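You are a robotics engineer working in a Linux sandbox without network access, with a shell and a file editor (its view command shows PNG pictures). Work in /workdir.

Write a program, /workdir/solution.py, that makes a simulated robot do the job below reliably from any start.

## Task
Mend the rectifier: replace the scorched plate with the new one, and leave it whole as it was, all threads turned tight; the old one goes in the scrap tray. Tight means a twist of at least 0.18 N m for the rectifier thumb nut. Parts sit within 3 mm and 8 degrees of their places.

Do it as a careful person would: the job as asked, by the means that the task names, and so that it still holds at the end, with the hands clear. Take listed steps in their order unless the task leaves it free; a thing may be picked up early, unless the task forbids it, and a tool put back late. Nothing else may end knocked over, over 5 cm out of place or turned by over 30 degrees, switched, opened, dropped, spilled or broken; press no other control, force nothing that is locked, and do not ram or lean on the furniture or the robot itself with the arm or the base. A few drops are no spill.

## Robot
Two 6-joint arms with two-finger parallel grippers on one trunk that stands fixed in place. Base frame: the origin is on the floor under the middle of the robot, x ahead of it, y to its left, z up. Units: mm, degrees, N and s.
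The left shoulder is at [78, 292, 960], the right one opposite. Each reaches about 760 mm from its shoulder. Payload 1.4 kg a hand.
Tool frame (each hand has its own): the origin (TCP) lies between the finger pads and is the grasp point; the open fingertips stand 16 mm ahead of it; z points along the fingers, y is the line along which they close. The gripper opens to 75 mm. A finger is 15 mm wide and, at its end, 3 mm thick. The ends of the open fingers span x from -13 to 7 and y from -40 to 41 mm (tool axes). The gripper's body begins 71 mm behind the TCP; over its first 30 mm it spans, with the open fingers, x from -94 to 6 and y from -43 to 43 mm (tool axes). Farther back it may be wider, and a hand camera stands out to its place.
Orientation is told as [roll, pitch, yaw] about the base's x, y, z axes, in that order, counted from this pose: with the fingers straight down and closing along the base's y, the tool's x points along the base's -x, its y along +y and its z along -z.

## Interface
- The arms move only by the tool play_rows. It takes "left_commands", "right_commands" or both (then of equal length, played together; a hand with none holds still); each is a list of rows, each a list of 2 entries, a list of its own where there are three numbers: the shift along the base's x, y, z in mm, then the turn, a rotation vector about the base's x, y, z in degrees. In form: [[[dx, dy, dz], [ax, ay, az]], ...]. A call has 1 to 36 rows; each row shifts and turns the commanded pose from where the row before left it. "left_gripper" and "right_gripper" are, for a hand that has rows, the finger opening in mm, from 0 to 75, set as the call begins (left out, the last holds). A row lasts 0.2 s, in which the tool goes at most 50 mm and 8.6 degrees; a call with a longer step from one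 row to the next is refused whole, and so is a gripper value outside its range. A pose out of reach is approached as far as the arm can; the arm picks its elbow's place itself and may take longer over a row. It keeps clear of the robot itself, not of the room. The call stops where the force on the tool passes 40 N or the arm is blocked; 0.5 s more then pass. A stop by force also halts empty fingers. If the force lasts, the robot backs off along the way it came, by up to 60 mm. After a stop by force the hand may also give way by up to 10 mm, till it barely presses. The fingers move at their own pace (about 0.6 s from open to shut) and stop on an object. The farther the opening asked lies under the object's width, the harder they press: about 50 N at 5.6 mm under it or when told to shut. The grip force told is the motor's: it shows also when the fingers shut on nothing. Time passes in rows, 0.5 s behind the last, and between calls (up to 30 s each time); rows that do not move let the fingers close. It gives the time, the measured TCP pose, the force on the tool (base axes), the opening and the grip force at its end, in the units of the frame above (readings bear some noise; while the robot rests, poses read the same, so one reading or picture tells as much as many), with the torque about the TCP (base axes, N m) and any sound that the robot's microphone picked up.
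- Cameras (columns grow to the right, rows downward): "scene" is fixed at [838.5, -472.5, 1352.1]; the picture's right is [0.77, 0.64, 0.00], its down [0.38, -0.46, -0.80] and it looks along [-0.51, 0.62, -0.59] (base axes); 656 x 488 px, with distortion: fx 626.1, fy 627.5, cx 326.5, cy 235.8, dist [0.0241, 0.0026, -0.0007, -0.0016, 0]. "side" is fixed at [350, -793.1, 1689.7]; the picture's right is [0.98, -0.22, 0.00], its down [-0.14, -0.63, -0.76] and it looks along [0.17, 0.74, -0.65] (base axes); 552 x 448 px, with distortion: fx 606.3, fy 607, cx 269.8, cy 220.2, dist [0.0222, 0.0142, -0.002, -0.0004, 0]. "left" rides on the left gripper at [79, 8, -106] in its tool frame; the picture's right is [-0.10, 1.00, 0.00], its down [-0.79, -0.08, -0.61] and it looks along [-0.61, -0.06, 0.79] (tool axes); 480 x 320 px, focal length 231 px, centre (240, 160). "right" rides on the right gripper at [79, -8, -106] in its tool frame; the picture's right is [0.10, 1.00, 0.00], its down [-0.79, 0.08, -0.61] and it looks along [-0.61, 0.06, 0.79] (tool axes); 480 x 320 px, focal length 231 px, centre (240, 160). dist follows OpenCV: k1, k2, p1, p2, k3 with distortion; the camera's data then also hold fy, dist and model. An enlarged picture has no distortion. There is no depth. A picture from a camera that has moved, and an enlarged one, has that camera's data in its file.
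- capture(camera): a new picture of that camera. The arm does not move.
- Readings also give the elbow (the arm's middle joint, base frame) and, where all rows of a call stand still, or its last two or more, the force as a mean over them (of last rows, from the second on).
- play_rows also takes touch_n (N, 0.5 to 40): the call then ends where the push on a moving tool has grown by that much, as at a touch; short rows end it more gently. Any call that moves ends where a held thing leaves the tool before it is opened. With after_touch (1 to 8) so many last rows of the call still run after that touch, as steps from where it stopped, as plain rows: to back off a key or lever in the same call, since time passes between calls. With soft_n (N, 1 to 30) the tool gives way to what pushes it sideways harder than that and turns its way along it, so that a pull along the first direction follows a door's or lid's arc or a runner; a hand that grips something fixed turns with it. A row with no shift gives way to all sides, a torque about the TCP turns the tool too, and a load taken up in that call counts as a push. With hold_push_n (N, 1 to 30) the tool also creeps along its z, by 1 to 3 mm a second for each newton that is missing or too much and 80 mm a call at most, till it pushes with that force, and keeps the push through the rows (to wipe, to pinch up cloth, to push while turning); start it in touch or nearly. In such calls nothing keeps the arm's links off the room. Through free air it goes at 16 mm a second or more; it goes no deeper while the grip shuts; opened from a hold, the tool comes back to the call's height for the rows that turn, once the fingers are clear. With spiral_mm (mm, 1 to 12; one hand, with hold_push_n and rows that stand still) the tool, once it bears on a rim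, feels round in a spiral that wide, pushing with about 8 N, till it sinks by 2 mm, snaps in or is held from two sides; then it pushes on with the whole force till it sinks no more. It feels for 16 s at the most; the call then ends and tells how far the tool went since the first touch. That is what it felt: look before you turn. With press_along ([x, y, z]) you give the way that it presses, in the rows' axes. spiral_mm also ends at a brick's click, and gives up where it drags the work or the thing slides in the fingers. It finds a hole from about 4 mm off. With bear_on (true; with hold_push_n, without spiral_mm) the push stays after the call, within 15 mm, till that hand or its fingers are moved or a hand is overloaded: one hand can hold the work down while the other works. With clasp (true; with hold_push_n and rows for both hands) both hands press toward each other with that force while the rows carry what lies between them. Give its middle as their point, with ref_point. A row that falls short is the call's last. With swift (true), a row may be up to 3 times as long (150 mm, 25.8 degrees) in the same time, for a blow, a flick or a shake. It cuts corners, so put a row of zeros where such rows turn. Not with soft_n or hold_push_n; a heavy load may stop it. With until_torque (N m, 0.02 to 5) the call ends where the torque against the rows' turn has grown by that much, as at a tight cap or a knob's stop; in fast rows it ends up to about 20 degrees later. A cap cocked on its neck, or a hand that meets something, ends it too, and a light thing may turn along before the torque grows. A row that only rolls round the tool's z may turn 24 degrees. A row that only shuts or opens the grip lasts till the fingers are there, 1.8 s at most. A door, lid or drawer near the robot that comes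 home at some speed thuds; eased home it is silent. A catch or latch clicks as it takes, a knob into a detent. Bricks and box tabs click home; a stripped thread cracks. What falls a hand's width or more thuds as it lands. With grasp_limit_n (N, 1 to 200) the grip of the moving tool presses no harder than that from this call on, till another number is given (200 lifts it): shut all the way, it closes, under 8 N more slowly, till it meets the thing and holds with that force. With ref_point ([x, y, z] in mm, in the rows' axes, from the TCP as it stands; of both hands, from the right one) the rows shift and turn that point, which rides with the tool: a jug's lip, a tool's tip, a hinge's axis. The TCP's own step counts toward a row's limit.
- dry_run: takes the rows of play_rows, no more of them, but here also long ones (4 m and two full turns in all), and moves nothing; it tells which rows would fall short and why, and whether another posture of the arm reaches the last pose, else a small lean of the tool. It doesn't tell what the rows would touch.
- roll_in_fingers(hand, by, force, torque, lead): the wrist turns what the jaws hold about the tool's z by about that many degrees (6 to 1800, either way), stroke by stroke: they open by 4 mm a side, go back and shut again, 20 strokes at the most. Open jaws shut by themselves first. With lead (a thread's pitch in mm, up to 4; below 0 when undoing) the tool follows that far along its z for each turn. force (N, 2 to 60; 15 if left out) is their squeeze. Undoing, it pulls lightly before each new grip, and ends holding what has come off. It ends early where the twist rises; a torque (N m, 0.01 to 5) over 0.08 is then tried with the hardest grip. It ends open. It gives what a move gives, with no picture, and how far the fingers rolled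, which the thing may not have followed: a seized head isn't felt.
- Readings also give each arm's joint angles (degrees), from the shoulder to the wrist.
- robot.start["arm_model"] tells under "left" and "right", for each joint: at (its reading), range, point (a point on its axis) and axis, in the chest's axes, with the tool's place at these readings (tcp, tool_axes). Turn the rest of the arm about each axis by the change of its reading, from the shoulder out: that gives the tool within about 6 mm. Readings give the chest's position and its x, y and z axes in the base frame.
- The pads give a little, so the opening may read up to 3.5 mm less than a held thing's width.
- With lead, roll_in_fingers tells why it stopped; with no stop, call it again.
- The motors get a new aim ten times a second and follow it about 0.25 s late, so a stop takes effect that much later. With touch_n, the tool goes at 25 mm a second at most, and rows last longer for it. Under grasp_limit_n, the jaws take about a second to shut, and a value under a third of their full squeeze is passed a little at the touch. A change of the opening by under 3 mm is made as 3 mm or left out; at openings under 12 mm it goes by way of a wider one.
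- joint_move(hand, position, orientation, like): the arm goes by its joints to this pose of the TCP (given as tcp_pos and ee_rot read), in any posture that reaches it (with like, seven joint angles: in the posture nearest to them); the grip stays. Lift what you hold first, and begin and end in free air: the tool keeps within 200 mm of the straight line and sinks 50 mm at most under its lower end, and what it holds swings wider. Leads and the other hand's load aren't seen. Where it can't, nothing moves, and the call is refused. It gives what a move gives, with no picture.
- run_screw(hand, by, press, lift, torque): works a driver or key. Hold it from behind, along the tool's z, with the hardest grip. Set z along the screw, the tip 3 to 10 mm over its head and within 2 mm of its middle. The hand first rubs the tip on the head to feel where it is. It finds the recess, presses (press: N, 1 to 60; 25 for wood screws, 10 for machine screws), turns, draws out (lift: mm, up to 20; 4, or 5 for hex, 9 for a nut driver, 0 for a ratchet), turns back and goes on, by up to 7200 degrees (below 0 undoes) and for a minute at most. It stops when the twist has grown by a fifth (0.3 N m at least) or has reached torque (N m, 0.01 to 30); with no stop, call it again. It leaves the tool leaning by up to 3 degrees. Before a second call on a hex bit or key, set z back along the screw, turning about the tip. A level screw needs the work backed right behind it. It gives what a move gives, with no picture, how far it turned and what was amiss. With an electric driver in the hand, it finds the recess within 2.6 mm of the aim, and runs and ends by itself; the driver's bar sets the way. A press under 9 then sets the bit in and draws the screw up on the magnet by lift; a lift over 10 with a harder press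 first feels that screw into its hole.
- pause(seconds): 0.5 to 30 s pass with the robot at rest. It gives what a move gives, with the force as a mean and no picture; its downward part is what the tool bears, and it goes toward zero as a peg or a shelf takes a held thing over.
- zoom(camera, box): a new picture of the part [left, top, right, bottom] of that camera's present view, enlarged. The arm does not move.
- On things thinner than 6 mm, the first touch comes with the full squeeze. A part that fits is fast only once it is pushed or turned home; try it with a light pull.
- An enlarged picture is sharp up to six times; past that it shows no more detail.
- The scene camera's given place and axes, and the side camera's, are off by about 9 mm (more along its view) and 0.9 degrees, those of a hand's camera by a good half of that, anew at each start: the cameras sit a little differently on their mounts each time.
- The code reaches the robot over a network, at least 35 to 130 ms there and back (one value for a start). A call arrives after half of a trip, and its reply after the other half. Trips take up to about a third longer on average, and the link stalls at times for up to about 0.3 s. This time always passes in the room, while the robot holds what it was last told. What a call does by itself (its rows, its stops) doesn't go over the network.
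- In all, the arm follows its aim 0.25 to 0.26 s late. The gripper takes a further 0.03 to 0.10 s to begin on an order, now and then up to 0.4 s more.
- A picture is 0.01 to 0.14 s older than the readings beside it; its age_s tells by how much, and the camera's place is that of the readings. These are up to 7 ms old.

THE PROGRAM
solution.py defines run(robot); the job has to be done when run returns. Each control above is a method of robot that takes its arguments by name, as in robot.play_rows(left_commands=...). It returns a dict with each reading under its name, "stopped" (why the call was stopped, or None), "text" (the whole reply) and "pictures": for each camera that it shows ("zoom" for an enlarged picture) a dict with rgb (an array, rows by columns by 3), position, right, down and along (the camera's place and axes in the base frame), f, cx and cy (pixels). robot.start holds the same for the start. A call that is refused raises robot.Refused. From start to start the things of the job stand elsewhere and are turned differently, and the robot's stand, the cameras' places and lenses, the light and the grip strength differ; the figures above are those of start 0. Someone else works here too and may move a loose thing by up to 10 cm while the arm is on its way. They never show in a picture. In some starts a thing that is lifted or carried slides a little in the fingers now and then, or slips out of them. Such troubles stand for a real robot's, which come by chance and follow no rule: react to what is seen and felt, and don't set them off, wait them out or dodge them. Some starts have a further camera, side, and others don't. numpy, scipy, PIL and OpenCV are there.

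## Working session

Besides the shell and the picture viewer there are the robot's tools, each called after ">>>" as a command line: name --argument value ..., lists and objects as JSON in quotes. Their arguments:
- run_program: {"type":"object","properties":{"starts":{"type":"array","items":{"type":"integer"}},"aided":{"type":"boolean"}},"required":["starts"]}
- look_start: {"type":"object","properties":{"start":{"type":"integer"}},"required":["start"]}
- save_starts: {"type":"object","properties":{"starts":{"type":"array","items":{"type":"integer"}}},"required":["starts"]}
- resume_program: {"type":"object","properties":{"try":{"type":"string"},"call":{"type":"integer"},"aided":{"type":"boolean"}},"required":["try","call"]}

Start 0 reads:
clock: 0.0
left_tcp_pos: [282.5, 179.7, 1019.2]
left_ee_rot: [0.5, -0.2, -0.6]
left_contact_force: [-0.3, -1.1, -0.8]
left_wrist_torque: [-0.04, -0.03, -0.03]
left_finger_gap: 75.0
left_gripper_force: 0.0
left_joint angles: [24.7, 5.1, 0.0, 90.3, 84.7, 90.5, 24.0]
left_elbow: [98.9, 282.1, 1223.0]
right_tcp_pos: [264.0, -71.6, 1020.4]
right_ee_rot: [-0.5, -0.4, 0.8]
right_contact_force: [0.0, 0.1, 0.6]
right_wrist_torque: [0.03, 0.01, -0.02]
right_finger_gap: 75.0
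right_gripper_force: 0.0
right_joint angles: [43.0, 15.3, 0.0, 77.8, 86.9, 90.6, 42.2]
right_elbow: [126.0, -239.1, 1215.1]
chest position: [0.1, 0.1, 960.2]
chest axes: [[1.0, 0.0004, 0.0], [-0.0004, 1.0, 0.0], [0.0, 0.0, 1.0]]
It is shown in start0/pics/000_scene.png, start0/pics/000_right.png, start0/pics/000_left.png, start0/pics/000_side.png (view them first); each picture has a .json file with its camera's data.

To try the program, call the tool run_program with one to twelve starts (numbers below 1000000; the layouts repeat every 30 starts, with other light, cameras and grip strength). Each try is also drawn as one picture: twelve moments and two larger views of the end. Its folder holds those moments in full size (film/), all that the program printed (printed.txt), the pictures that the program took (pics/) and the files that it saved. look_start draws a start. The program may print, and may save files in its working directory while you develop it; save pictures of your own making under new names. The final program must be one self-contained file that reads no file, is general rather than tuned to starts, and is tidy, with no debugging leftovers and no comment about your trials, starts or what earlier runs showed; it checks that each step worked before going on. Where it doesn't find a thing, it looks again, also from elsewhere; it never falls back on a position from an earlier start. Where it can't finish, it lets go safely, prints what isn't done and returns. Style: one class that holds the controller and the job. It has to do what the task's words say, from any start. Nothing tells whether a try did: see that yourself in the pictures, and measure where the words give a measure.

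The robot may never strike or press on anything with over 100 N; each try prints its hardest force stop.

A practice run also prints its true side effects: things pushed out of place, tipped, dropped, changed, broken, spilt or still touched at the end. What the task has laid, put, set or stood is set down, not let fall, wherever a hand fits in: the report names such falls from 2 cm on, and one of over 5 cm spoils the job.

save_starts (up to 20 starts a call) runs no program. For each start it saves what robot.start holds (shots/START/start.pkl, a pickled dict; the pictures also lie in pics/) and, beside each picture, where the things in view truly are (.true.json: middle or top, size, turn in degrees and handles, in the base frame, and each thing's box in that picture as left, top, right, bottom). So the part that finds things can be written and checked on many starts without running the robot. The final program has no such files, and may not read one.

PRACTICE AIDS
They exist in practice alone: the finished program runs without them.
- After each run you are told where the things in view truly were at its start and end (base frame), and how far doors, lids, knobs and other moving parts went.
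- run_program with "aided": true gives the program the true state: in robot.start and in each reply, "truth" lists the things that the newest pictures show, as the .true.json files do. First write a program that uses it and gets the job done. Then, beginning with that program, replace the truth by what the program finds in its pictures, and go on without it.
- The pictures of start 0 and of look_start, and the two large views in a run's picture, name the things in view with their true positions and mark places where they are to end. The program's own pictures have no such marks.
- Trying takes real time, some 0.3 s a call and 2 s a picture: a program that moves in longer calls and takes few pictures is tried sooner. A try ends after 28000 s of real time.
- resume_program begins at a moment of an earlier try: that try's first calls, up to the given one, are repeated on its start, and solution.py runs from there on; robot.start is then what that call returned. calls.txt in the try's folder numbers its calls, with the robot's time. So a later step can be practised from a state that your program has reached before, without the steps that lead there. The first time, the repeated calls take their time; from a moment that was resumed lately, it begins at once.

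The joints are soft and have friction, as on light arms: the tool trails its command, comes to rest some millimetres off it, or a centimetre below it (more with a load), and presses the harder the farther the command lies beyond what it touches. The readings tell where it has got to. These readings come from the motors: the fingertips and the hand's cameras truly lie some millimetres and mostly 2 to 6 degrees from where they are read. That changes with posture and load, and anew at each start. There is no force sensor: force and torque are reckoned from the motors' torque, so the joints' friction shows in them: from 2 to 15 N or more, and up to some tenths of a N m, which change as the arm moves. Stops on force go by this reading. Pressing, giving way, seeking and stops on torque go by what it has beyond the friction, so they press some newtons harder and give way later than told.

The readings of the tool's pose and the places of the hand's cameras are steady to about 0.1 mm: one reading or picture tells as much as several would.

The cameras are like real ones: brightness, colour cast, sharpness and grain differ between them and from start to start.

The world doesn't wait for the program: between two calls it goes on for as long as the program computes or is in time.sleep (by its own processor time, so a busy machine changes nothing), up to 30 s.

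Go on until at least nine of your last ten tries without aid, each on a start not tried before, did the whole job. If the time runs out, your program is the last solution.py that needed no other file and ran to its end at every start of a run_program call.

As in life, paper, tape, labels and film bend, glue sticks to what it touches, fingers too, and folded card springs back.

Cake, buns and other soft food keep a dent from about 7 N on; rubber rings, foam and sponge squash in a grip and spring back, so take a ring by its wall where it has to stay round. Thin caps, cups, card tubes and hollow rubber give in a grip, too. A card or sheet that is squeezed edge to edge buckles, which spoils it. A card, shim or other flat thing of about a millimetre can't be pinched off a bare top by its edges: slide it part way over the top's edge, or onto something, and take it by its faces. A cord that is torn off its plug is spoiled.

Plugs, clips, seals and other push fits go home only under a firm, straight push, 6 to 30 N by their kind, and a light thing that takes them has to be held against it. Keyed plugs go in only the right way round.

```bash
cd /workdir; ls -laR . | head -50; cat start0/pics/*.json; nproc; python3 -c "import numpy, scipy, cv2, PIL; print(numpy.__version__, scipy.__version__, cv2.__version__, PIL.__version__)"
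```

```text
.:
total 16
drwxr-xr-x  4 agent agent 4096 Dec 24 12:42 .
drwxr-xr-x 22 root  root  4096 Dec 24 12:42 ..
drwxr-xr-x  2 agent agent 4096 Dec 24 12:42 pics
drwxr-xr-x  3 agent agent 4096 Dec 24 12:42 start0

./pics:
total 8
drwxr-xr-x 2 agent agent 4096 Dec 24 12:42 .
drwxr-xr-x 4 agent agent 4096 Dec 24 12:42 ..

./start0:
total 12
drwxr-xr-x 3 agent agent 4096 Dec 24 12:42 .
drwxr-xr-x 4 agent agent 4096 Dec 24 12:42 ..
drwxr-xr-x 2 agent agent 4096 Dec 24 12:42 pics

./start0/pics:
total 1276
drwxr-xr-x 2 agent agent   4096 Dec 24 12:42 .
drwxr-xr-x 3 agent agent   4096 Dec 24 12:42 ..
-rw-r--r-- 1 agent agent    195 Jan  1  1970 000_left.json
-rw-r--r-- 1 agent agent 238588 Jan  1  1970 000_left.png
-rw-r--r-- 1 agent agent    197 Jan  1  1970 000_right.json
-rw-r--r-- 1 agent agent 226970 Jan  1  1970 000_right.png
-rw-r--r-- 1 agent agent    275 Jan  1  1970 000_scene.json
-rw-r--r-- 1 agent agent 441920 Jan  1  1970 000_scene.png
-rw-r--r-- 1 agent agent    273 Jan  1  1970 000_side.json
-rw-r--r-- 1 agent agent 366357 Jan  1  1970 000_side.png
{"position": [203.1, 188.8, 1125.6], "right": [0.1083, 0.994, 0.0096], "down": [0.7839, -0.0914, 0.6141], "along": [0.6113, -0.059, -0.7892], "f": 231.3, "cx": 240.0, "cy": 160.0, "age_s": 0.052}{"position": [182.0, -79.5, 1126.2], "right": [-0.1117, 0.9937, -0.0084], "down": [0.7809, 0.0929, 0.6177], "along": [0.6146, 0.0624, -0.7864], "f": 231.3, "cx": 240.0, "cy": 160.0, "age_s": 0.039}{"position": [838.5, -472.5, 1352.1], "right": [0.7718, 0.6359, 0.0], "down": [0.3775, -0.4582, -0.8047], "along": [-0.5117, 0.6211, -0.5936], "f": 626.1, "cx": 326.5, "cy": 235.8, "fy": 627.5, "dist": [0.0241, 0.0026, -0.0007, -0.0016, 0], "model": "radial", "age_s": 0.091}{"position": [350.0, -793.1, 1689.7], "right": [0.9756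, -0.2196, 0.0], "down": [-0.1425, -0.633, -0.761], "along": [0.1671, 0.7424, -0.6488], "f": 606.3, "cx": 269.8, "cy": 220.2, "fy": 607.0, "dist": [0.0222, 0.0142, -0.002, -0.0004, 0], "model": "radial", "age_s": 0.117}2
2.3.5 1.16.1 4.12.0 12.3.0
```

View /workdir/start0/pics/000_scene.png

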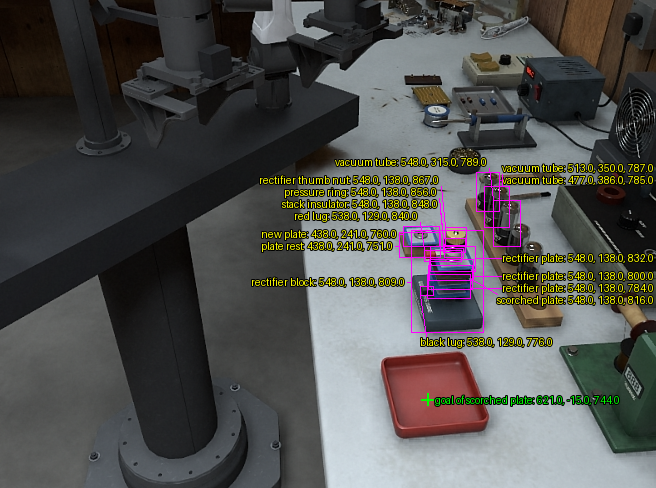

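View /workdir/start0/pics/000_right.png

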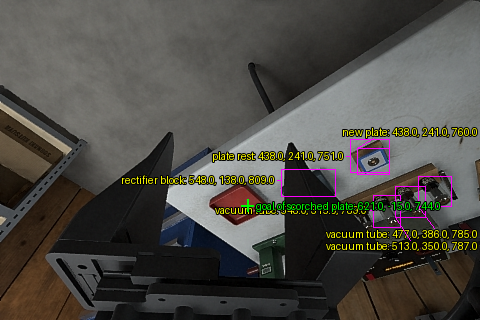

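View /workdir/start0/pics/000_left.png

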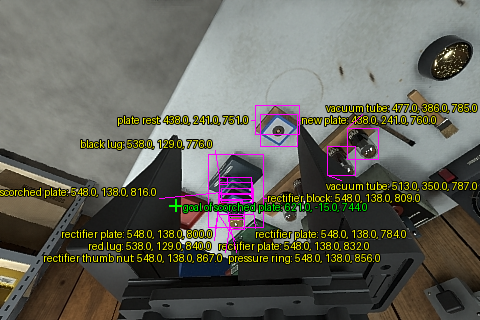

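View /workdir/start0/pics/000_side.png

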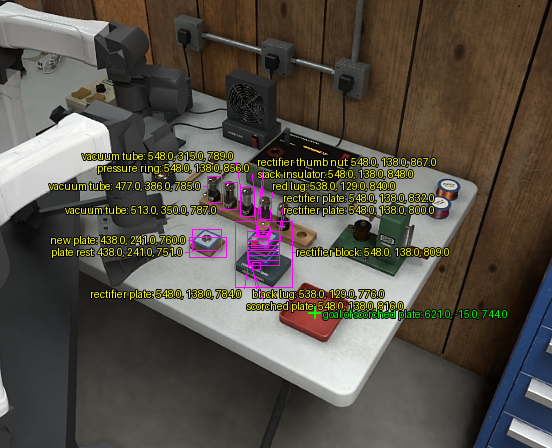

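>>> save_starts --starts '[0,1,2,3,4,5,6,7,8,9,10,11,12,13,14,15,16,17,18,19]'

```text
shots/0: start.pkl, pics/000_scene.true.json, pics/000_right.true.json, pics/000_left.true.json, pics/000_side.true.json
shots/1: start.pkl, pics/000_scene.true.json, pics/000_right.true.json, pics/000_left.true.json, pics/000_side.true.json
shots/2: start.pkl, pics/000_scene.true.json, pics/000_right.true.json, pics/000_left.true.json, pics/000_side.true.json
shots/3: start.pkl, pics/000_scene.true.json, pics/000_right.true.json, pics/000_left.true.json, pics/000_side.true.json
shots/4: start.pkl, pics/000_scene.true.json, pics/000_right.true.json, pics/000_left.true.json, pics/000_side.true.json
shots/5: start.pkl, pics/000_scene.true.json, pics/000_right.true.json, pics/000_left.true.json, pics/000_side.true.json
shots/6: start.pkl, pics/000_scene.true.json, pics/000_right.true.json, pics/000_left.true.json, pics/000_side.true.json
shots/7: start.pkl, pics/000_scene.true.json, pics/000_right.true.json, pics/000_left.true.json, pics/000_side.true.json
shots/8: start.pkl, pics/000_scene.true.json, pics/000_right.true.json, pics/000_left.true.json, pics/000_side.true.json
shots/9: start.pkl, pics/000_scene.true.json, pics/000_right.true.json, pics/000_left.true.json, pics/000_side.true.json
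shots/10: start.pkl, pics/000_scene.true.json, pics/000_right.true.json, pics/000_left.true.json, pics/000_side.true.json
shots/11: start.pkl, pics/000_scene.true.json, pics/000_right.true.json, pics/000_left.true.json, pics/000_side.true.json
shots/12: start.pkl, pics/000_scene.true.json, pics/000_right.true.json, pics/000_left.true.json, pics/000_side.true.json
shots/13: start.pkl, pics/000_scene.true.json, pics/000_right.true.json, pics/000_left.true.json, pics/000_side.true.json
shots/14: start.pkl, pics/000_scene.true.json, pics/000_right.true.json, pics/000_left.true.json, pics/000_side.true.json
shots/15: start.pkl, pics/000_scene.true.json, pics/000_right.true.json, pics/000_left.true.json, pics/000_side.true.json
shots/16: start.pkl, pics/000_scene.true.json, pics/000_right.true.json, pics/000_left.true.json, pics/000_side.true.json
shots/17: start.pkl, pics/000_scene.true.json, pics/000_right.true.json, pics/000_left.true.json, pics/000_side.true.json
shots/18: start.pkl, pics/000_scene.true.json, pics/000_right.true.json, pics/000_left.true.json, pics/000_side.true.json
shots/19: start.pkl, pics/000_scene.true.json, pics/000_right.true.json, pics/000_left.true.json, pics/000_side.true.json
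```

>>> save_starts --starts '[20,21,22,23,24,25,26,27,28,29]'

```text
shots/20: start.pkl, pics/000_scene.true.json, pics/000_right.true.json, pics/000_left.true.json, pics/000_side.true.json
shots/21: start.pkl, pics/000_scene.true.json, pics/000_right.true.json, pics/000_left.true.json, pics/000_side.true.json
shots/22: start.pkl, pics/000_scene.true.json, pics/000_right.true.json, pics/000_left.true.json, pics/000_side.true.json
shots/23: start.pkl, pics/000_scene.true.json, pics/000_right.true.json, pics/000_left.true.json, pics/000_side.true.json
shots/24: start.pkl, pics/000_scene.true.json, pics/000_right.true.json, pics/000_left.true.json, pics/000_side.true.json
shots/25: start.pkl, pics/000_scene.true.json, pics/000_right.true.json, pics/000_left.true.json, pics/000_side.true.json
shots/26: start.pkl, pics/000_scene.true.json, pics/000_right.true.json, pics/000_left.true.json, pics/000_side.true.json
shots/27: start.pkl, pics/000_scene.true.json, pics/000_right.true.json, pics/000_left.true.json, pics/000_side.true.json
shots/28: start.pkl, pics/000_scene.true.json, pics/000_right.true.json, pics/000_left.true.json, pics/000_side.true.json
shots/29: start.pkl, pics/000_scene.true.json, pics/000_right.true.json, pics/000_left.true.json, pics/000_side.true.json
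```

```bash
cd /workdir; ls shots/0 shots/0/pics; cat shots/0/pics/000_scene.true.json; echo; python3 -c "
import pickle
s=pickle.load(open('shots/0/start.pkl','rb'))
for k,v in s.items():
    if k=='pictures':
        for c,p in v.items(): print(c,{a:(b if a!='rgb' else b.shape) for a,b in p.items()})
    else: print(k,':',v)
"
```

```text
shots/0:
pics
start.pkl

shots/0/pics:
000_left.json
000_left.png
000_left.true.json
000_right.json
000_right.png
000_right.true.json
000_scene.json
000_scene.png
000_scene.true.json
000_side.json
000_side.png
000_side.true.json
{"time_s": 0.0, "things": [{"name": "black lug", "centre": [538.0, 129.0, 776.0], "size": [22.0, 49.0, 8.0], "yaw": -45.0, "tilt": 0, "foot_top_z": [772.0, 780.0], "box": [420, 286, 433, 295]}, {"name": "rectifier plate", "centre": [548.0, 138.0, 784.0], "size": [50.0, 50.0, 8.0], "yaw": -45.0, "tilt": 0, "foot_top_z": [780.0, 788.0], "box": [427, 274, 470, 298]}, {"name": "rectifier plate", "centre": [548.0, 138.0, 800.0], "size": [50.0, 50.0, 8.0], "yaw": -45.0, "tilt": 0, "foot_top_z": [796.0, 804.0], "box": [428, 265, 472, 289]}, {"name": "new plate", "centre": [438.0, 241.0, 760.0], "size": [50.0, 50.0, 8.0], "yaw": -45.0, "tilt": 0, "foot_top_z": [756.0, 764.0], "box": [403, 226, 439, 246]}, {"name": "rectifier plate", "centre": [548.0, 138.0, 832.0], "size": [50.0, 50.0, 8.0], "yaw": -45.0, "tilt": 0, "foot_top_z": [828.0, 836.0], "box": [430, 246, 475, 271]}, {"name": "red lug", "centre": [538.0, 129.0, 840.0], "size": [22.0, 49.0, 8.0], "yaw": -45.0, "tilt": 0, "foot_top_z": [836.0, 844.0], "box": [424, 250, 461, 261]}, {"name": "stack insulator", "centre": [548.0, 138.0, 848.0], "size": [24.0, 24.0, 8.0], "yaw": -45.0, "tilt": 0, "foot_top_z": [844.0, 852.0], "box": [444, 248, 463, 257]}, {"name":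 "pressure ring", "centre": [548.0, 138.0, 856.0], "size": [28.0, 28.0, 8.0], "yaw": -45.0, "tilt": 0, "foot_top_z": [852.0, 860.0], "box": [443, 238, 465, 252]}, {"name": "rectifier thumb nut", "centre": [548.0, 138.0, 867.0], "size": [26.0, 26.0, 14.0], "yaw": -45.0, "tilt": 0, "foot_top_z": [860.0, 874.0], "box": [445, 227, 466, 245]}, {"name": "scorched plate", "centre": [548.0, 138.0, 816.0], "size": [50.0, 50.0, 8.0], "yaw": -45.0, "tilt": 0, "foot_top_z": [812.0, 820.0], "box": [429, 259, 473, 280]}, {"name": "scrap", "top": [621.0, -15.0, 744.0], "size": [104.0, 104.0], "yaw": -44.0}, {"name": "plate rest", "centre": [438.0, 241.0, 751.0], "size": [60.0, 60.0, 22.0], "yaw": -45.0, "tilt": 0, "foot_top_z": [740.0, 762.0], "box": [399, 232, 440, 257]}, {"name": "vacuum tube", "centre": [477.0, 386.0, 785.0], "size": [31.0, 31.0, 78.0], "yaw": -45.0, "tilt": 0, "foot_top_z": [746.0, 824.0], "box": [476, 172, 499, 211]}, {"name": "vacuum tube", "centre": [513.0, 350.0, 787.0], "size": [31.0, 31.0, 82.0], "yaw": -45.0, "tilt": 0, "foot_top_z": [746.0, 828.0], "box": [484, 186, 509, 227]}, {"name": "vacuum tube", "centre": [548.0, 315.0, 789.0], "size": [31.0, 31.0, 86.0], "yaw": -45.0, "tilt": 0, "foot_top_z": [746.0, 832.0], "box": [493, 200, 520, 246]}, {"name": "rectifier block", "centre": [548.0, 138.0, 809.0], "size": [100.0, 80.0, 137.0], "yaw": -45.0, "tilt": 0, "foot_top_z": [740.0, 877.0], "box": [411, 230, 483, 332]}]}
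stopped : None
text : clock: 0.0
left_tcp_pos: [282.5, 179.7, 1019.2]
left_ee_rot: [0.5, -0.2, -0.6]
left_contact_force: [-0.3, -1.1, -0.8]
left_wrist_torque: [-0.04, -0.03, -0.03]
left_finger_gap: 75.0
left_gripper_force: 0.0
left_joint angles: [24.7, 5.1, 0.0, 90.3, 84.7, 90.5, 24.0]
left_elbow: [98.9, 282.1, 1223.0]
right_tcp_pos: [264.0, -71.6, 1020.4]
right_ee_rot: [-0.5, -0.4, 0.8]
right_contact_force: [0.0, 0.1, 0.6]
right_wrist_torque: [0.03, 0.01, -0.02]
right_finger_gap: 75.0
right_gripper_force: 0.0
right_joint angles: [43.0, 15.3, 0.0, 77.8, 86.9, 90.6, 42.2]
right_elbow: [126.0, -239.1, 1215.1]
chest position: [0.1, 0.1, 960.2]
chest axes: [[1.0, 0.0004, 0.0], [-0.0004, 1.0, 0.0], [0.0, 0.0, 1.0]]
clock : 0.0
left_tcp_pos : [282.5, 179.7, 1019.2]
left_ee_rot : [0.5, -0.2, -0.6]
left_contact_force : [-0.3, -1.1, -0.8]
left_wrist_torque : [-0.04, -0.03, -0.03]
left_finger_gap : 75.0
left_gripper_force : 0.0
left_joint angles : [24.7, 5.1, 0.0, 90.3, 84.7, 90.5, 24.0]
left_elbow : [98.9, 282.1, 1223.0]
right_tcp_pos : [264.0, -71.6, 1020.4]
right_ee_rot : [-0.5, -0.4, 0.8]
right_contact_force : [0.0, 0.1, 0.6]
right_wrist_torque : [0.03, 0.01, -0.02]
right_finger_gap : 75.0
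right_gripper_force : 0.0
right_joint angles : [43.0, 15.3, 0.0, 77.8, 86.9, 90.6, 42.2]
right_elbow : [126.0, -239.1, 1215.1]
chest position : [0.1, 0.1, 960.2]
chest axes : [[1.0, 0.0004, 0.0], [-0.0004, 1.0, 0.0], [0.0, 0.0, 1.0]]
scene {'position': array([ 838.5, -472.5, 1352.1]), 'right': array([0.7718, 0.6359, 0.    ]), 'down': array([ 0.3775, -0.4582, -0.8047]), 'along': array([-0.5117,  0.6211, -0.5936]), 'f': 626.1, 'cx': 326.5, 'cy': 235.8, 'fy': 627.5, 'dist': array([ 0.0241,  0.0026, -0.0007, -0.0016,  0.    ]), 'model': 'radial', 'age_s': 0.091, 'rgb': (488, 656, 3)}
right {'position': array([ 182. ,  -79.5, 1126.2]), 'right': array([-0.1117,  0.9937, -0.0084]), 'down': array([0.7809, 0.0929, 0.6177]), 'along': array([ 0.6146,  0.0624, -0.7864]), 'f': 231.3, 'cx': 240.0, 'cy': 160.0, 'age_s': 0.039, 'rgb': (320, 480, 3)}
left {'position': array([ 203.1,  188.8, 1125.6]), 'right': array([0.1083, 0.994 , 0.0096]), 'down': array([ 0.7839, -0.0914,  0.6141]), 'along': array([ 0.6113, -0.059 , -0.7892]), 'f': 231.3, 'cx': 240.0, 'cy': 160.0, 'age_s': 0.052, 'rgb': (320, 480, 3)}
side {'position': array([ 350. , -793.1, 1689.7]), 'right': array([ 0.9756, -0.2196,  0.    ]), 'down': array([-0.1425, -0.633 , -0.761 ]), 'along': array([ 0.1671,  0.7424, -0.6488]), 'f': 606.3, 'cx': 269.8, 'cy': 220.2, 'fy': 607.0, 'dist': array([ 0.0222,  0.0142, -0.002 , -0.0004,  0.    ]), 'model': 'radial', 'age_s': 0.117, 'rgb': (448, 552, 3)}
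arm_model : {'left': {'at': [24.69, 5.06, 0.0, 90.3, 84.69, 90.49, 24.02], 'range': [[-148.0, 173.0], [-88.0, 118.0], [0.0, 0.0], [2.0, 175.0], [-88.0, 88.0], [2.0, 178.0], [-118.0, 118.0]], 'point': [[60.0, 300.0, -40.9], [78.2, 291.6, 0.0], [78.2, 291.6, 0.0], [99.3, 281.9, 263.0], [326.0, 177.7, 299.9], [361.9, 161.2, 225.8], [326.1, 178.0, 190.6]], 'axis': [[0.0, 0.0, -1.0], [0.4177, 0.9086, 0.0], [0.0, 0.0, 0.0], [0.4177, 0.9086, 0.0], [0.4177, 0.9086, 0.0], [0.9086, -0.4177, -0.0006], [-0.003, -0.008, 1.0]], 'slides': [False, False, False, False, False, False, False], 'tcp': [282.5, 179.6, 59.4], 'tool_axes': [[-0.9999, 0.0117, -0.0029], [0.0117, 0.9999, 0.0081], [0.003, 0.008, -1.0]]}, 'right': {'at': [43.02, 15.31, 0.0, 77.84, 86.9, 90.65, 42.23], 'range': [[-148.0, 173.0], [-88.0, 118.0], [0.0, 0.0], [2.0, 175.0], [-88.0, 88.0], [2.0, 178.0], [-118.0, 118.0]], 'point': [[60.0, -300.0, -40.9], [74.6, -286.3, 0.0], [74.6, -286.3, 0.0], [125.6, -238.8, 254.6], [306.8, -69.6, 301.1], [335.7, -42.7, 227.1], [307.0, -70.0, 191.8]], 'axis': [[0.0, 0.0, 1.0], [-0.6823, 0.7311, 0.0], [0.0, 0.0, 0.0], [-0.6823, 0.7311, 0.0], [-0.6823, 0.7311, 0.0], [-0.7311, -0.6823, 0.0008], [0.0071, -0.0088, -0.9999]], 'slides': [False, False, False, False, False, False, False], 'tcp': [264.0, -71.8, 60.5], 'tool_axes': [[-0.9999, -0.0138, -0.007], [-0.0138, 0.9999, -0.0089], [0.0071, -0.0088, -0.9999]]}}
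```

```bash
cd /workdir; cat > summ.py <<'E'
import json,pickle,glob,os
import numpy as np
for i in range(30):
    s=pickle.load(open(f'shots/{i}/start.pkl','rb'))
    T={}
    for f in glob.glob(f'shots/{i}/pics/*.true.json'):
        for t in json.load(open(f))['things']:
            T[(t['name'],tuple(t.get('centre',t.get('top'))))]=t
    print('==',i,list(s['pictures']), s['pictures']['scene']['position'], s['pictures']['scene']['rgb'].shape, 'L',s['left_tcp_pos'],'R',s['right_tcp_pos'],s['chest position'])
    for k,t in sorted(T.items(),key=lambda kv:kv[0][1][2]):
        print('   ',k[0],k[1],t['size'],t['yaw'],t.get('tilt'))
E
python3 summ.py > summ.txt; head -120 summ.txt; grep == summ.txt
```

```text
== 0 ['scene', 'right', 'left', 'side'] [ 838.5 -472.5 1352.1] (488, 656, 3) L [282.5, 179.7, 1019.2] R [264.0, -71.6, 1020.4] [0.1, 0.1, 960.2]
    scrap (621.0, -15.0, 744.0) [104.0, 104.0] -44.0 None
    plate rest (438.0, 241.0, 751.0) [60.0, 60.0, 22.0] -45.0 0
    new plate (438.0, 241.0, 760.0) [50.0, 50.0, 8.0] -45.0 0
    black lug (538.0, 129.0, 776.0) [22.0, 49.0, 8.0] -45.0 0
    rectifier plate (548.0, 138.0, 784.0) [50.0, 50.0, 8.0] -45.0 0
    vacuum tube (477.0, 386.0, 785.0) [31.0, 31.0, 78.0] -45.0 0
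    vacuum tube (513.0, 350.0, 787.0) [31.0, 31.0, 82.0] -45.0 0
    vacuum tube (548.0, 315.0, 789.0) [31.0, 31.0, 86.0] -45.0 0
    rectifier plate (548.0, 138.0, 800.0) [50.0, 50.0, 8.0] -45.0 0
    rectifier block (548.0, 138.0, 809.0) [100.0, 80.0, 137.0] -45.0 0
    scorched plate (548.0, 138.0, 816.0) [50.0, 50.0, 8.0] -45.0 0
    rectifier plate (548.0, 138.0, 832.0) [50.0, 50.0, 8.0] -45.0 0
    red lug (538.0, 129.0, 840.0) [22.0, 49.0, 8.0] -45.0 0
    stack insulator (548.0, 138.0, 848.0) [24.0, 24.0, 8.0] -45.0 0
    pressure ring (548.0, 138.0, 856.0) [28.0, 28.0, 8.0] -45.0 0
    rectifier thumb nut (548.0, 138.0, 867.0) [26.0, 26.0, 14.0] -45.0 0
== 1 ['scene', 'right', 'left', 'side'] [ 202.2 -872.3 1548.3] (488, 656, 3) L [336.7, 208.9, 985.9] R [261.6, -80.0, 985.7] [0.1, 0.0, 960.0]
    scrap (551.0, -54.0, 744.0) [104.0, 104.0] -32.0 None
    plate rest (403.0, 205.0, 751.0) [60.0, 60.0, 22.0] -45.0 0
    new plate (403.0, 205.0, 760.0) [50.0, 50.0, 8.0] -45.0 0
    black lug (503.0, 93.0, 776.0) [22.0, 49.0, 8.0] -45.0 0
    rectifier plate (513.0, 103.0, 784.0) [50.0, 50.0, 8.0] -45.0 0
    vacuum tube (442.0, 350.0, 785.0) [31.0, 31.0, 78.0] -45.0 0
    vacuum tube (548.0, 244.0, 785.0) [31.0, 31.0, 78.0] -45.0 0
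    vacuum tube (477.0, 315.0, 787.0) [31.0, 31.0, 82.0] -45.0 0
    vacuum tube (513.0, 279.0, 789.0) [31.0, 31.0, 86.0] -45.0 0
    rectifier plate (513.0, 103.0, 800.0) [50.0, 50.0, 8.0] -45.0 0
    scorched plate (513.0, 103.0, 816.0) [50.0, 50.0, 8.0] -45.0 0
    rectifier plate (513.0, 103.0, 832.0) [50.0, 50.0, 8.0] -45.0 0
    red lug (503.0, 93.0, 840.0) [22.0, 49.0, 8.0] -45.0 0
    stack insulator (513.0, 103.0, 848.0) [24.0, 24.0, 8.0] -45.0 0
    pressure ring (513.0, 103.0, 856.0) [28.0, 28.0, 8.0] -45.0 0
    rectifier thumb nut (513.0, 103.0, 867.0) [26.0, 26.0, 14.0] -45.0 0
== 2 ['scene', 'right', 'left', 'side'] [ 113.7  816.5 1049.7] (488, 656, 3) L [293.4, 262.1, 986.0] R [269.9, -4.6, 987.4] [-0.1, 0.1, 959.8]
    scrap (666.0, 82.0, 744.0) [104.0, 104.0] -9.0 None
    plate rest (403.0, 276.0, 751.0) [60.0, 60.0, 22.0] -45.0 0
    new plate (403.0, 276.0, 760.0) [50.0, 50.0, 8.0] -45.0 0
    black lug (503.0, 164.0, 776.0) [22.0, 49.0, 8.0] -45.0 0
    rectifier plate (513.0, 173.0, 784.0) [50.0, 50.0, 8.0] -45.0 0
    vacuum tube (442.0, 421.0, 785.0) [31.0, 31.0, 78.0] -45.0 0
    plate spacer (513.0, 173.0, 792.0) [16.0, 16.0, 8.0] -45.0 0
    rectifier plate (513.0, 173.0, 800.0) [50.0, 50.0, 8.0] -45.0 0
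    plate spacer (513.0, 173.0, 808.0) [16.0, 16.0, 8.0] -45.0 0
    scorched plate (513.0, 173.0, 816.0) [50.0, 50.0, 8.0] -45.0 0
    plate spacer (513.0, 173.0, 824.0) [16.0, 16.0, 8.0] -45.0 0
    rectifier plate (513.0, 173.0, 832.0) [50.0, 50.0, 8.0] -45.0 0
    red lug (503.0, 164.0, 840.0) [22.0, 49.0, 8.0] -45.0 0
    stack insulator (513.0, 173.0, 848.0) [24.0, 24.0, 8.0] -45.0 0
    pressure ring (513.0, 173.0, 856.0) [28.0, 28.0, 8.0] -45.0 0
    rectifier thumb nut (513.0, 173.0, 867.0) [26.0, 26.0, 14.0] -45.0 0
== 3 ['scene', 'right', 'left', 'side'] [ 259.5 -602.9 1053.7] (488, 656, 3) L [282.8, 276.6, 985.5] R [271.2, 14.8, 986.2] [0.0, 0.0, 959.9]
    scrap (555.0, 105.0, 744.0) [104.0, 104.0] -51.0 None
    plate rest (368.0, 311.0, 751.0) [60.0, 60.0, 22.0] -45.0 0
    new plate (368.0, 311.0, 760.0) [50.0, 50.0, 8.0] -45.0 0
    black lug (468.0, 199.0, 776.0) [22.0, 49.0, 8.0] -45.0 0
    rectifier plate (477.0, 209.0, 784.0) [50.0, 50.0, 8.0] -45.0 0
    vacuum tube (442.0, 421.0, 787.0) [31.0, 31.0, 82.0] -45.0 0
    plate spacer (477.0, 209.0, 792.0) [16.0, 16.0, 8.0] -45.0 0
    rectifier plate (477.0, 209.0, 800.0) [50.0, 50.0, 8.0] -45.0 0
    plate spacer (477.0, 209.0, 808.0) [16.0, 16.0, 8.0] -45.0 0
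    scorched plate (477.0, 209.0, 816.0) [50.0, 50.0, 8.0] -45.0 0
    plate spacer (477.0, 209.0, 824.0) [16.0, 16.0, 8.0] -45.0 0
    rectifier plate (477.0, 209.0, 832.0) [50.0, 50.0, 8.0] -45.0 0
    red lug (468.0, 199.0, 840.0) [22.0, 49.0, 8.0] -45.0 0
    stack insulator (477.0, 209.0, 848.0) [24.0, 24.0, 8.0] -45.0 0
    pressure ring (477.0, 209.0, 856.0) [28.0, 28.0, 8.0] -45.0 0
    rectifier thumb nut (477.0, 209.0, 867.0) [26.0, 26.0, 14.0] -45.0 0
== 4 ['scene', 'right', 'left', 'side'] [ 406.6 -588.1 1398.7] (488, 656, 3) L [336.1, 210.1, 986.2] R [259.3, -78.9, 985.8] [0.0, 0.0, 959.9]
    scrap (566.0, -52.0, 744.0) [104.0, 104.0] -33.0 None
    plate rest (403.0, 205.0, 751.0) [60.0, 60.0, 22.0] -45.0 0
    new plate (403.0, 205.0, 760.0) [50.0, 50.0, 8.0] -45.0 0
    black lug (503.0, 93.0, 776.0) [22.0, 49.0, 8.0] -45.0 0
    rectifier plate (513.0, 103.0, 784.0) [50.0, 50.0, 8.0] -45.0 0
    vacuum tube (442.0, 350.0, 785.0) [31.0, 31.0, 78.0] -45.0 0
    vacuum tube (548.0, 244.0, 785.0) [31.0, 31.0, 78.0] -45.0 0
    vacuum tube (477.0, 315.0, 787.0) [31.0, 31.0, 82.0] -45.0 0
    vacuum tube (513.0, 280.0, 789.0) [31.0, 31.0, 86.0] -45.0 0
    rectifier plate (513.0, 103.0, 800.0) [50.0, 50.0, 8.0] -45.0 0
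    scorched plate (513.0, 103.0, 816.0) [50.0, 50.0, 8.0] -45.0 0
    rectifier plate (513.0, 103.0, 832.0) [50.0, 50.0, 8.0] -45.0 0
    red lug (503.0, 93.0, 840.0) [22.0, 49.0, 8.0] -45.0 0
    stack insulator (513.0, 103.0, 848.0) [24.0, 24.0, 8.0] -45.0 0
    pressure ring (513.0, 103.0, 856.0) [28.0, 28.0, 8.0] -45.0 0
    rectifier thumb nut (513.0, 103.0, 867.0) [26.0, 26.0, 14.0] -45.0 0
== 5 ['scene', 'right', 'left', 'side'] [ 687.4 -622.9 1775.8] (488, 656, 3) L [281.8, 178.6, 1027.1] R [268.0, -39.9, 986.3] [-0.0, 0.2, 959.9]
    scrap (575.0, -2.0, 744.0) [104.0, 104.0] -49.0 None
    plate rest (368.0, 241.0, 751.0) [60.0, 60.0, 22.0] -45.0 0
    new plate (368.0, 241.0, 760.0) [50.0, 50.0, 8.0] -45.0 0
    black lug (468.0, 129.0, 776.0) [22.0, 49.0, 8.0] -45.0 0
    rectifier plate (477.0, 138.0, 784.0) [50.0, 50.0, 8.0] -45.0 0
    vacuum tube (406.0, 386.0, 785.0) [31.0, 31.0, 78.0] -45.0 0
    vacuum tube (442.0, 350.0, 787.0) [31.0, 31.0, 82.0] -45.0 0
    vacuum tube (477.0, 315.0, 789.0) [31.0, 31.0, 86.0] -45.0 0
    rectifier plate (477.0, 138.0, 800.0) [50.0, 50.0, 8.0] -45.0 0
    rectifier block (477.0, 138.0, 809.0) [100.0, 80.0, 137.0] -45.0 0
    scorched plate (477.0, 138.0, 816.0) [50.0, 50.0, 8.0] -45.0 0
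    rectifier plate (477.0, 138.0, 832.0) [50.0, 50.0, 8.0] -45.0 0
    red lug (468.0, 129.0, 840.0) [22.0, 49.0, 8.0] -45.0 0
    stack insulator (477.0, 138.0, 848.0) [24.0, 24.0, 8.0] -45.0 0
    pressure ring (477.0, 138.0, 856.0) [28.0, 28.0, 8.0] -45.0 0
    rectifier thumb nut (477.0, 138.0, 867.0) [26.0, 26.0, 14.0] -45.0 0
== 6 ['scene', 'right', 'left', 'side'] [ 331.  -682.6 1057.7] (488, 656, 3) L [294.6, 261.8, 985.6] R [268.2, -28.4, 986.4] [-0.0, -0.0, 960.1]
    scrap (649.0, 86.0, 744.0) [104.0, 104.0] -22.0 None
    plate rest (403.0, 276.0, 751.0) [60.0, 60.0, 22.0] -45.0 0
    new plate (403.0, 276.0, 760.0) [50.0, 50.0, 8.0] -45.0 0
    black lug (503.0, 164.0, 776.0) [22.0, 49.0, 8.0] -45.0 0
    rectifier plate (513.0, 173.0, 784.0) [50.0, 50.0, 8.0] -45.0 0
    vacuum tube (442.0, 421.0, 785.0) [31.0, 31.0, 78.0] -45.0 0
    plate spacer (513.0, 173.0, 792.0) [16.0, 16.0, 8.0] -45.0 0
    rectifier plate (513.0, 173.0, 800.0) [50.0, 50.0, 8.0] -45.0 0
    plate spacer (513.0, 173.0, 808.0) [16.0, 16.0, 8.0] -45.0 0
    scorched plate (513.0, 173.0, 816.0) [50.0, 50.0, 8.0] -45.0 0
    plate spacer (513.0, 173.0, 824.0) [16.0, 16.0, 8.0] -45.0 0
    rectifier plate (513.0, 173.0, 832.0) [50.0, 50.0, 8.0] -45.0 0
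    red lug (503.0, 164.0, 840.0) [22.0, 49.0, 8.0] -45.0 0
    stack insulator (513.0, 173.0, 848.0) [24.0, 24.0, 8.0] -45.0 0
    pressure ring (513.0, 173.0, 856.0) [28.0, 28.0, 8.0] -45.0 0
    rectifier thumb nut (513.0, 173.0, 867.0) [26.0, 26.0, 14.0] -45.0 0
== 7 ['scene', 'right', 'left', 'side'] [ 818.9 -466.3 1317.8] (488, 656, 3) L [295.4, 264.5, 985.4] R [268.9, -24.3, 986.5] [-0.2, -0.2, 960.1]
== 0 ['scene', 'right', 'left', 'side'] [ 838.5 -472.5 1352.1] (488, 656, 3) L [282.5, 179.7, 1019.2] R [264.0, -71.6, 1020.4] [0.1, 0.1, 960.2]
== 1 ['scene', 'right', 'left', 'side'] [ 202.2 -872.3 1548.3] (488, 656, 3) L [336.7, 208.9, 985.9] R [261.6, -80.0, 985.7] [0.1, 0.0, 960.0]
== 2 ['scene', 'right', 'left', 'side'] [ 113.7  816.5 1049.7] (488, 656, 3) L [293.4, 262.1, 986.0] R [269.9, -4.6, 987.4] [-0.1, 0.1, 959.8]
== 3 ['scene', 'right', 'left', 'side'] [ 259.5 -602.9 1053.7] (488, 656, 3) L [282.8, 276.6, 985.5] R [271.2, 14.8, 986.2] [0.0, 0.0, 959.9]
== 4 ['scene', 'right', 'left', 'side'] [ 406.6 -588.1 1398.7] (488, 656, 3) L [336.1, 210.1, 986.2] R [259.3, -78.9, 985.8] [0.0, 0.0, 959.9]
== 5 ['scene', 'right', 'left', 'side'] [ 687.4 -622.9 1775.8] (488, 656, 3) L [281.8, 178.6, 1027.1] R [268.0, -39.9, 986.3] [-0.0, 0.2, 959.9]
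== 6 ['scene', 'right', 'left', 'side'] [ 331.  -682.6 1057.7] (488, 656, 3) L [294.6, 261.8, 985.6] R [268.2, -28.4, 986.4] [-0.0, -0.0, 960.1]
== 7 ['scene', 'right', 'left', 'side'] [ 818.9 -466.3 1317.8] (488, 656, 3) L [295.4, 264.5, 985.4] R [268.9, -24.3, 986.5] [-0.2, -0.2, 960.1]
== 8 ['scene', 'right', 'left', 'side'] [ 838.8 -866.6 1532.4] (488, 656, 3) L [281.9, 181.3, 1020.3] R [265.0, -68.5, 1010.1] [-0.0, -0.1, 960.1]
== 9 ['scene', 'right', 'left', 'side'] [ -56.9  598.8 1159. ] (488, 656, 3) L [314.9, 237.7, 985.8] R [268.1, -35.0, 986.0] [0.0, -0.0, 959.9]
== 10 ['scene', 'right', 'left', 'side'] [ 459.7 -975.7 1480.4] (488, 656, 3) L [291.7, 164.0, 985.6] R [312.7, -115.1, 986.0] [0.0, 0.1, 960.0]
== 11 ['scene', 'right', 'left', 'side'] [ 950.1 -565.5 1068.3] (488, 656, 3) L [287.8, 169.2, 985.8] R [265.0, -59.0, 986.2] [0.1, -0.1, 959.9]
== 12 ['scene', 'right', 'left', 'side'] [ 955.9 -563.5 1082.5] (488, 656, 3) L [295.9, 150.1, 986.5] R [305.0, -130.1, 985.7] [0.0, 0.1, 959.9]
== 13 ['scene', 'right', 'left', 'side'] [ 615.6 -383.5 1491.3] (488, 656, 3) L [301.6, 252.9, 985.6] R [269.8, 14.7, 986.1] [0.1, 0.0, 960.1]
== 14 ['scene', 'right', 'left', 'side'] [  -3.1 -654.9 1040.1] (488, 656, 3) L [323.9, 225.0, 986.1] R [261.9, -54.9, 986.2] [-0.0, 0.0, 960.1]
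== 15 ['scene', 'right', 'left', 'side'] [ 251.3 -655.3 1054. ] (488, 656, 3) L [284.1, 273.8, 985.9] R [270.0, -11.5, 987.3] [0.1, 0.1, 960.0]
== 16 ['scene', 'right', 'left', 'side'] [ 814.  -507.2 1805.2] (488, 656, 3) L [289.7, 165.5, 986.0] R [313.5, -111.7, 987.0] [-0.0, -0.0, 960.0]
== 17 ['scene', 'right', 'left', 'side'] [ 636.6 -749.3 1689.8] (488, 656, 3) L [294.3, 153.4, 986.3] R [265.4, -58.3, 986.2] [-0.1, 0.1, 960.0]
== 18 ['scene', 'right', 'left', 'side'] [ 847.4 -195.8 1501.7] (488, 656, 3) L [289.1, 271.2, 985.4] R [265.4, -58.0, 1009.3] [0.0, 0.0, 960.0]
== 19 ['scene', 'right', 'left', 'side'] [ 531.2 -970.1 1542.1] (488, 656, 3) L [292.5, 158.2, 985.4] R [300.4, -141.2, 986.4] [-0.0, -0.0, 960.0]
== 20 ['scene', 'right', 'left', 'side'] [ 216.  -634.  1099.2] (488, 656, 3) L [275.8, 281.0, 984.7] R [269.3, -24.1, 986.3] [0.1, -0.1, 959.9]
== 21 ['scene', 'right', 'left', 'side'] [ 268.7 -674.  1290.6] (488, 656, 3) L [296.9, 151.6, 986.0] R [312.8, -107.3, 985.8] [0.2, 0.0, 960.1]
== 22 ['scene', 'right', 'left', 'side'] [ -22.6  725.5 1078.4] (488, 656, 3) L [284.3, 268.8, 986.9] R [270.2, -14.5, 987.4] [-0.0, 0.1, 960.1]
== 23 ['scene', 'right', 'left', 'side'] [ 773.2 -272.7 1495.6] (488, 656, 3) L [298.6, 335.1, 984.6] R [269.5, -14.3, 986.9] [0.0, -0.1, 960.1]
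== 24 ['scene', 'right', 'left', 'side'] [ 252.8 -705.1 1056.6] (488, 656, 3) L [336.7, 268.9, 985.9] R [258.5, -83.4, 985.8] [0.0, -0.0, 960.0]
== 25 ['scene', 'right', 'left', 'side'] [ 421.8 -540.2 1443.2] (488, 656, 3) L [271.1, 196.7, 1026.8] R [262.7, -74.9, 985.9] [0.1, 0.1, 960.1]
== 26 ['scene', 'right', 'left', 'side'] [ 124.2  952.6 1448.1] (488, 656, 3) L [279.3, 185.5, 1007.3] R [264.0, -73.1, 985.5] [0.1, -0.0, 960.1]
== 27 ['scene', 'right', 'left', 'side'] [ 731.5 -846.9 1536.5] (488, 656, 3) L [327.3, 217.9, 985.6] R [312.9, -113.7, 986.2] [0.2, -0.1, 959.9]
== 28 ['scene', 'right', 'left', 'side'] [ 763.1 -409.5 1439.7] (488, 656, 3) L [327.2, 219.1, 986.0] R [269.0, -25.1, 986.5] [-0.0, 0.0, 960.1]
== 29 ['scene', 'right', 'left', 'side'] [ 846.  -520.3 1050.7] (488, 656, 3) L [337.8, 313.4, 986.6] R [268.5, -30.4, 986.6] [-0.1, -0.0, 960.3]
```

```bash
cd /workdir; grep -E "==|scrap|plate rest|scorched|new plate|lug|thumb" summ.txt | awk '/==/{printf "\n%s ", $2; next}{printf "%s | ", $0}' | sed 's/   */ /g; s/\.0//g; s/\[[^]]*\]//g'; cat > mont.py <<'E'
import cv2,numpy as np,sys
for name,rng in (('a',range(0,12)),('b',range(12,24)),('c',range(24,30))):
    ims=[cv2.imread(f'shots/{i}/pics/000_scene.png') for i in rng]
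    ims=[cv2.putText(cv2.resize(m,(492,366),interpolation=cv2.INTER_AREA),str(i),(5,25),0,0.9,(0,255,255),2) for m,i in zip(ims,rng)]
    rows=[np.hstack(ims[k:k+3]) for k in range(0,len(ims),3)]
    cv2.imwrite(f'pics/m_{name}.png',np.vstack(rows))
E
python3 mont.py
```

```text
0 scrap (621, -15, 744)  -44 None | plate rest (438, 241, 751)  -45 0 | new plate (438, 241, 760)  -45 0 | black lug (538, 129, 776)  -45 0 | scorched plate (548, 138, 816)  -45 0 | red lug (538, 129, 840)  -45 0 | rectifier thumb nut (548, 138, 867)  -45 0 | 
1 scrap (551, -54, 744)  -32 None | plate rest (403, 205, 751)  -45 0 | new plate (403, 205, 760)  -45 0 | black lug (503, 93, 776)  -45 0 | scorched plate (513, 103, 816)  -45 0 | red lug (503, 93, 840)  -45 0 | rectifier thumb nut (513, 103, 867)  -45 0 | 
2 scrap (666, 82, 744)  -9 None | plate rest (403, 276, 751)  -45 0 | new plate (403, 276, 760)  -45 0 | black lug (503, 164, 776)  -45 0 | scorched plate (513, 173, 816)  -45 0 | red lug (503, 164, 840)  -45 0 | rectifier thumb nut (513, 173, 867)  -45 0 | 
3 scrap (555, 105, 744)  -51 None | plate rest (368, 311, 751)  -45 0 | new plate (368, 311, 760)  -45 0 | black lug (468, 199, 776)  -45 0 | scorched plate (477, 209, 816)  -45 0 | red lug (468, 199, 840)  -45 0 | rectifier thumb nut (477, 209, 867)  -45 0 | 
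4 scrap (566, -52, 744)  -33 None | plate rest (403, 205, 751)  -45 0 | new plate (403, 205, 760)  -45 0 | black lug (503, 93, 776)  -45 0 | scorched plate (513, 103, 816)  -45 0 | red lug (503, 93, 840)  -45 0 | rectifier thumb nut (513, 103, 867)  -45 0 | 
5 scrap (575, -2, 744)  -49 None | plate rest (368, 241, 751)  -45 0 | new plate (368, 241, 760)  -45 0 | black lug (468, 129, 776)  -45 0 | scorched plate (477, 138, 816)  -45 0 | red lug (468, 129, 840)  -45 0 | rectifier thumb nut (477, 138, 867)  -45 0 | 
6 scrap (649, 86, 744)  -22 None | plate rest (403, 276, 751)  -45 0 | new plate (403, 276, 760)  -45 0 | black lug (503, 164, 776)  -45 0 | scorched plate (513, 173, 816)  -45 0 | red lug (503, 164, 840)  -45 0 | rectifier thumb nut (513, 173, 867)  -45 0 | 
7 scrap (632, 92, 744)  -32 None | plate rest (403, 276, 751)  -45 0 | new plate (403, 276, 760)  -45 0 | black lug (503, 164, 776)  -45 0 | scorched plate (513, 173, 816)  -45 0 | red lug (503, 164, 840)  -45 0 | rectifier thumb nut (513, 173, 867)  -45 0 | 
8 scrap (684, 31, 744)  -50 None | plate rest (438, 240, 751)  -45 0 | new plate (438, 240, 760)  -45 0 | black lug (538, 128, 776)  -45 0 | scorched plate (548, 138, 816)  -45 0 | red lug (538, 128, 840)  -45 0 | rectifier thumb nut (548, 138, 867)  -45 0 | 
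9 scrap (458, 66, 744)  -43 None | plate rest (403, 276, 751)  -45 0 | new plate (403, 276, 760)  -45 0 | black lug (503, 164, 776)  -45 0 | scorched plate (513, 173, 816)  -45 0 | red lug (503, 164, 840)  -45 0 | rectifier thumb nut (513, 173, 867)  -45 0 | 
10 scrap (578, -48, 744)  -8 None | plate rest (368, 170, 751)  -45 0 | new plate (368, 170, 760)  -45 0 | black lug (468, 58, 776)  -45 0 | scorched plate (477, 67, 816)  -45 0 | red lug (468, 58, 840)  -45 0 | rectifier thumb nut (477, 67, 867)  -45 0 | 
11 scrap (611, -49, 744)  -69 None | plate rest (403, 205, 751)  -45 0 | new plate (403, 205, 760)  -45 0 | black lug (503, 93, 776)  -45 0 | scorched plate (513, 103, 816)  -45 0 | red lug (503, 93, 840)  -45 0 | rectifier thumb nut (513, 103, 867)  -45 0 | 
12 scrap (569, -115, 744)  -11 None | plate rest (403, 135, 751)  -45 0 | new plate (403, 135, 760)  -45 0 | black lug (503, 22, 776)  -45 0 | scorched plate (513, 32, 816)  -45 0 | red lug (503, 22, 840)  -45 0 | rectifier thumb nut (513, 32, 867)  -45 0 | 
13 scrap (593, 79, 744)  -31 None | plate rest (368, 311, 751)  -45 0 | new plate (368, 311, 760)  -45 0 | black lug (468, 199, 776)  -45 0 | scorched plate (477, 209, 816)  -45 0 | red lug (468, 199, 840)  -45 0 | rectifier thumb nut (477, 209, 867)  -45 0 | 
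14 scrap (510, -83, 744)  -17 None | new plate (332, 205, 760)  -45 0 | black lug (432, 93, 776)  -45 0 | scorched plate (442, 103, 816)  -45 0 | red lug (432, 93, 840)  -45 0 | rectifier thumb nut (442, 103, 867)  -45 0 | 
15 scrap (688, 120, 744)  -34 None | plate rest (438, 311, 751)  -45 0 | new plate (438, 311, 760)  -45 0 | black lug (538, 199, 776)  -45 0 | scorched plate (548, 209, 816)  -45 0 | red lug (538, 199, 840)  -45 0 | rectifier thumb nut (548, 209, 867)  -45 0 | 
16 scrap (474, -119, 744)  -29 None | plate rest (297, 170, 751)  -45 0 | new plate (297, 170, 760)  -45 0 | black lug (397, 58, 776)  -45 0 | scorched plate (407, 67, 816)  -45 0 | red lug (397, 58, 840)  -45 0 | rectifier thumb nut (407, 67, 867)  -45 0 | 
17 scrap (468, -73, 744)  -65 None | plate rest (297, 170, 751)  -45 0 | new plate (297, 170, 760)  -45 0 | black lug (397, 58, 776)  -45 0 | scorched plate (407, 67, 816)  -45 0 | red lug (397, 58, 840)  -45 0 | rectifier thumb nut (407, 67, 867)  -45 0 | 
18 scrap (574, 38, 744)  -30 None | plate rest (368, 240, 751)  -45 0 | new plate (368, 240, 760)  -45 0 | black lug (468, 128, 776)  -45 0 | scorched plate (477, 138, 816)  -45 0 | red lug (468, 128, 840)  -45 0 | rectifier thumb nut (477, 138, 867)  -45 0 | 
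19 scrap (543, -115, 744)  -73 None | plate rest (332, 134, 751)  -45 0 | new plate (332, 134, 760)  -45 0 | black lug (432, 22, 776)  -45 0 | scorched plate (442, 32, 816)  -45 0 | red lug (432, 22, 840)  -45 0 | rectifier thumb nut (442, 32, 867)  -45 0 | 
20 scrap (589, 76, 744)  -47 None | plate rest (368, 311, 751)  -45 0 | new plate (368, 311, 760)  -45 0 | black lug (468, 199, 776)  -45 0 | scorched plate (477, 209, 816)  -45 0 | red lug (468, 199, 840)  -45 0 | rectifier thumb nut (477, 209, 867)  -45 0 | 
21 scrap (559, -121, 744)  -39 None | plate rest (403, 134, 751)  -45 0 | new plate (403, 134, 760)  -45 0 | black lug (503, 22, 776)  -45 0 | scorched plate (513, 32, 816)  -45 0 | red lug (503, 22, 840)  -45 0 | rectifier thumb nut (513, 32, 867)  -45 0 | 
22 scrap (611, 75, 744)  -70 None | plate rest (438, 311, 751)  -45 0 | new plate (438, 311, 760)  -45 0 | black lug (538, 199, 776)  -45 0 | scorched plate (548, 209, 816)  -45 0 | red lug (538, 199, 840)  -45 0 | rectifier thumb nut (548, 209, 867)  -45 0 | 
23 scrap (603, 110, 744)  -52 None | plate rest (368, 311, 751)  -45 0 | new plate (368, 311, 760)  -45 0 | black lug (468, 199, 776)  -45 0 | scorched plate (477, 209, 816)  -45 0 | red lug (468, 199, 840)  -45 0 | rectifier thumb nut (477, 209, 867)  -45 0 | 
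24 scrap (526, -47, 744)  -44 None | new plate (332, 205, 760)  -45 0 | black lug (432, 93, 776)  -45 0 | scorched plate (442, 103, 816)  -45 0 | red lug (432, 93, 840)  -45 0 | rectifier thumb nut (442, 103, 867)  -45 0 | 
25 scrap (520, -51, 744)  -32 None | plate rest (332, 205, 751)  -45 0 | new plate (332, 205, 760)  -45 0 | black lug (432, 93, 776)  -45 0 | scorched plate (442, 103, 816)  -45 0 | red lug (432, 93, 840)  -45 0 | rectifier thumb nut (442, 103, 867)  -45 0 | 
26 scrap (544, -14, 744)  -50 None | plate rest (368, 241, 751)  -45 0 | new plate (368, 241, 760)  -45 0 | black lug (468, 129, 776)  -45 0 | scorched plate (477, 138, 816)  -45 0 | red lug (468, 129, 840)  -45 0 | rectifier thumb nut (477, 138, 867)  -45 0 | 
27 scrap (487, -102, 744)  -49 None | plate rest (297, 170, 751)  -45 0 | new plate (297, 170, 760)  -45 0 | black lug (397, 58, 776)  -45 0 | scorched plate (407, 67, 816)  -45 0 | red lug (397, 58, 840)  -45 0 | rectifier thumb nut (407, 67, 867)  -45 0 | 
28 scrap (572, -4, 744)  -67 None | plate rest (368, 241, 751)  -45 0 | new plate (368, 241, 760)  -45 0 | black lug (468, 129, 776)  -45 0 | scorched plate (477, 138, 816)  -45 0 | red lug (468, 129, 840)  -45 0 | rectifier thumb nut (477, 138, 867)  -45 0 | 
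29 scrap (565, 42, 744)  -58 None | plate rest (368, 311, 751)  -45 0 | new plate (368, 311, 760)  -45 0 | black lug (468, 199, 776)  -45 0 | scorched plate (477, 209, 816)  -45 0 | red lug (468, 199, 840)  -45 0 | rectifier thumb nut (477, 209, 867)  -45 0 | 
```

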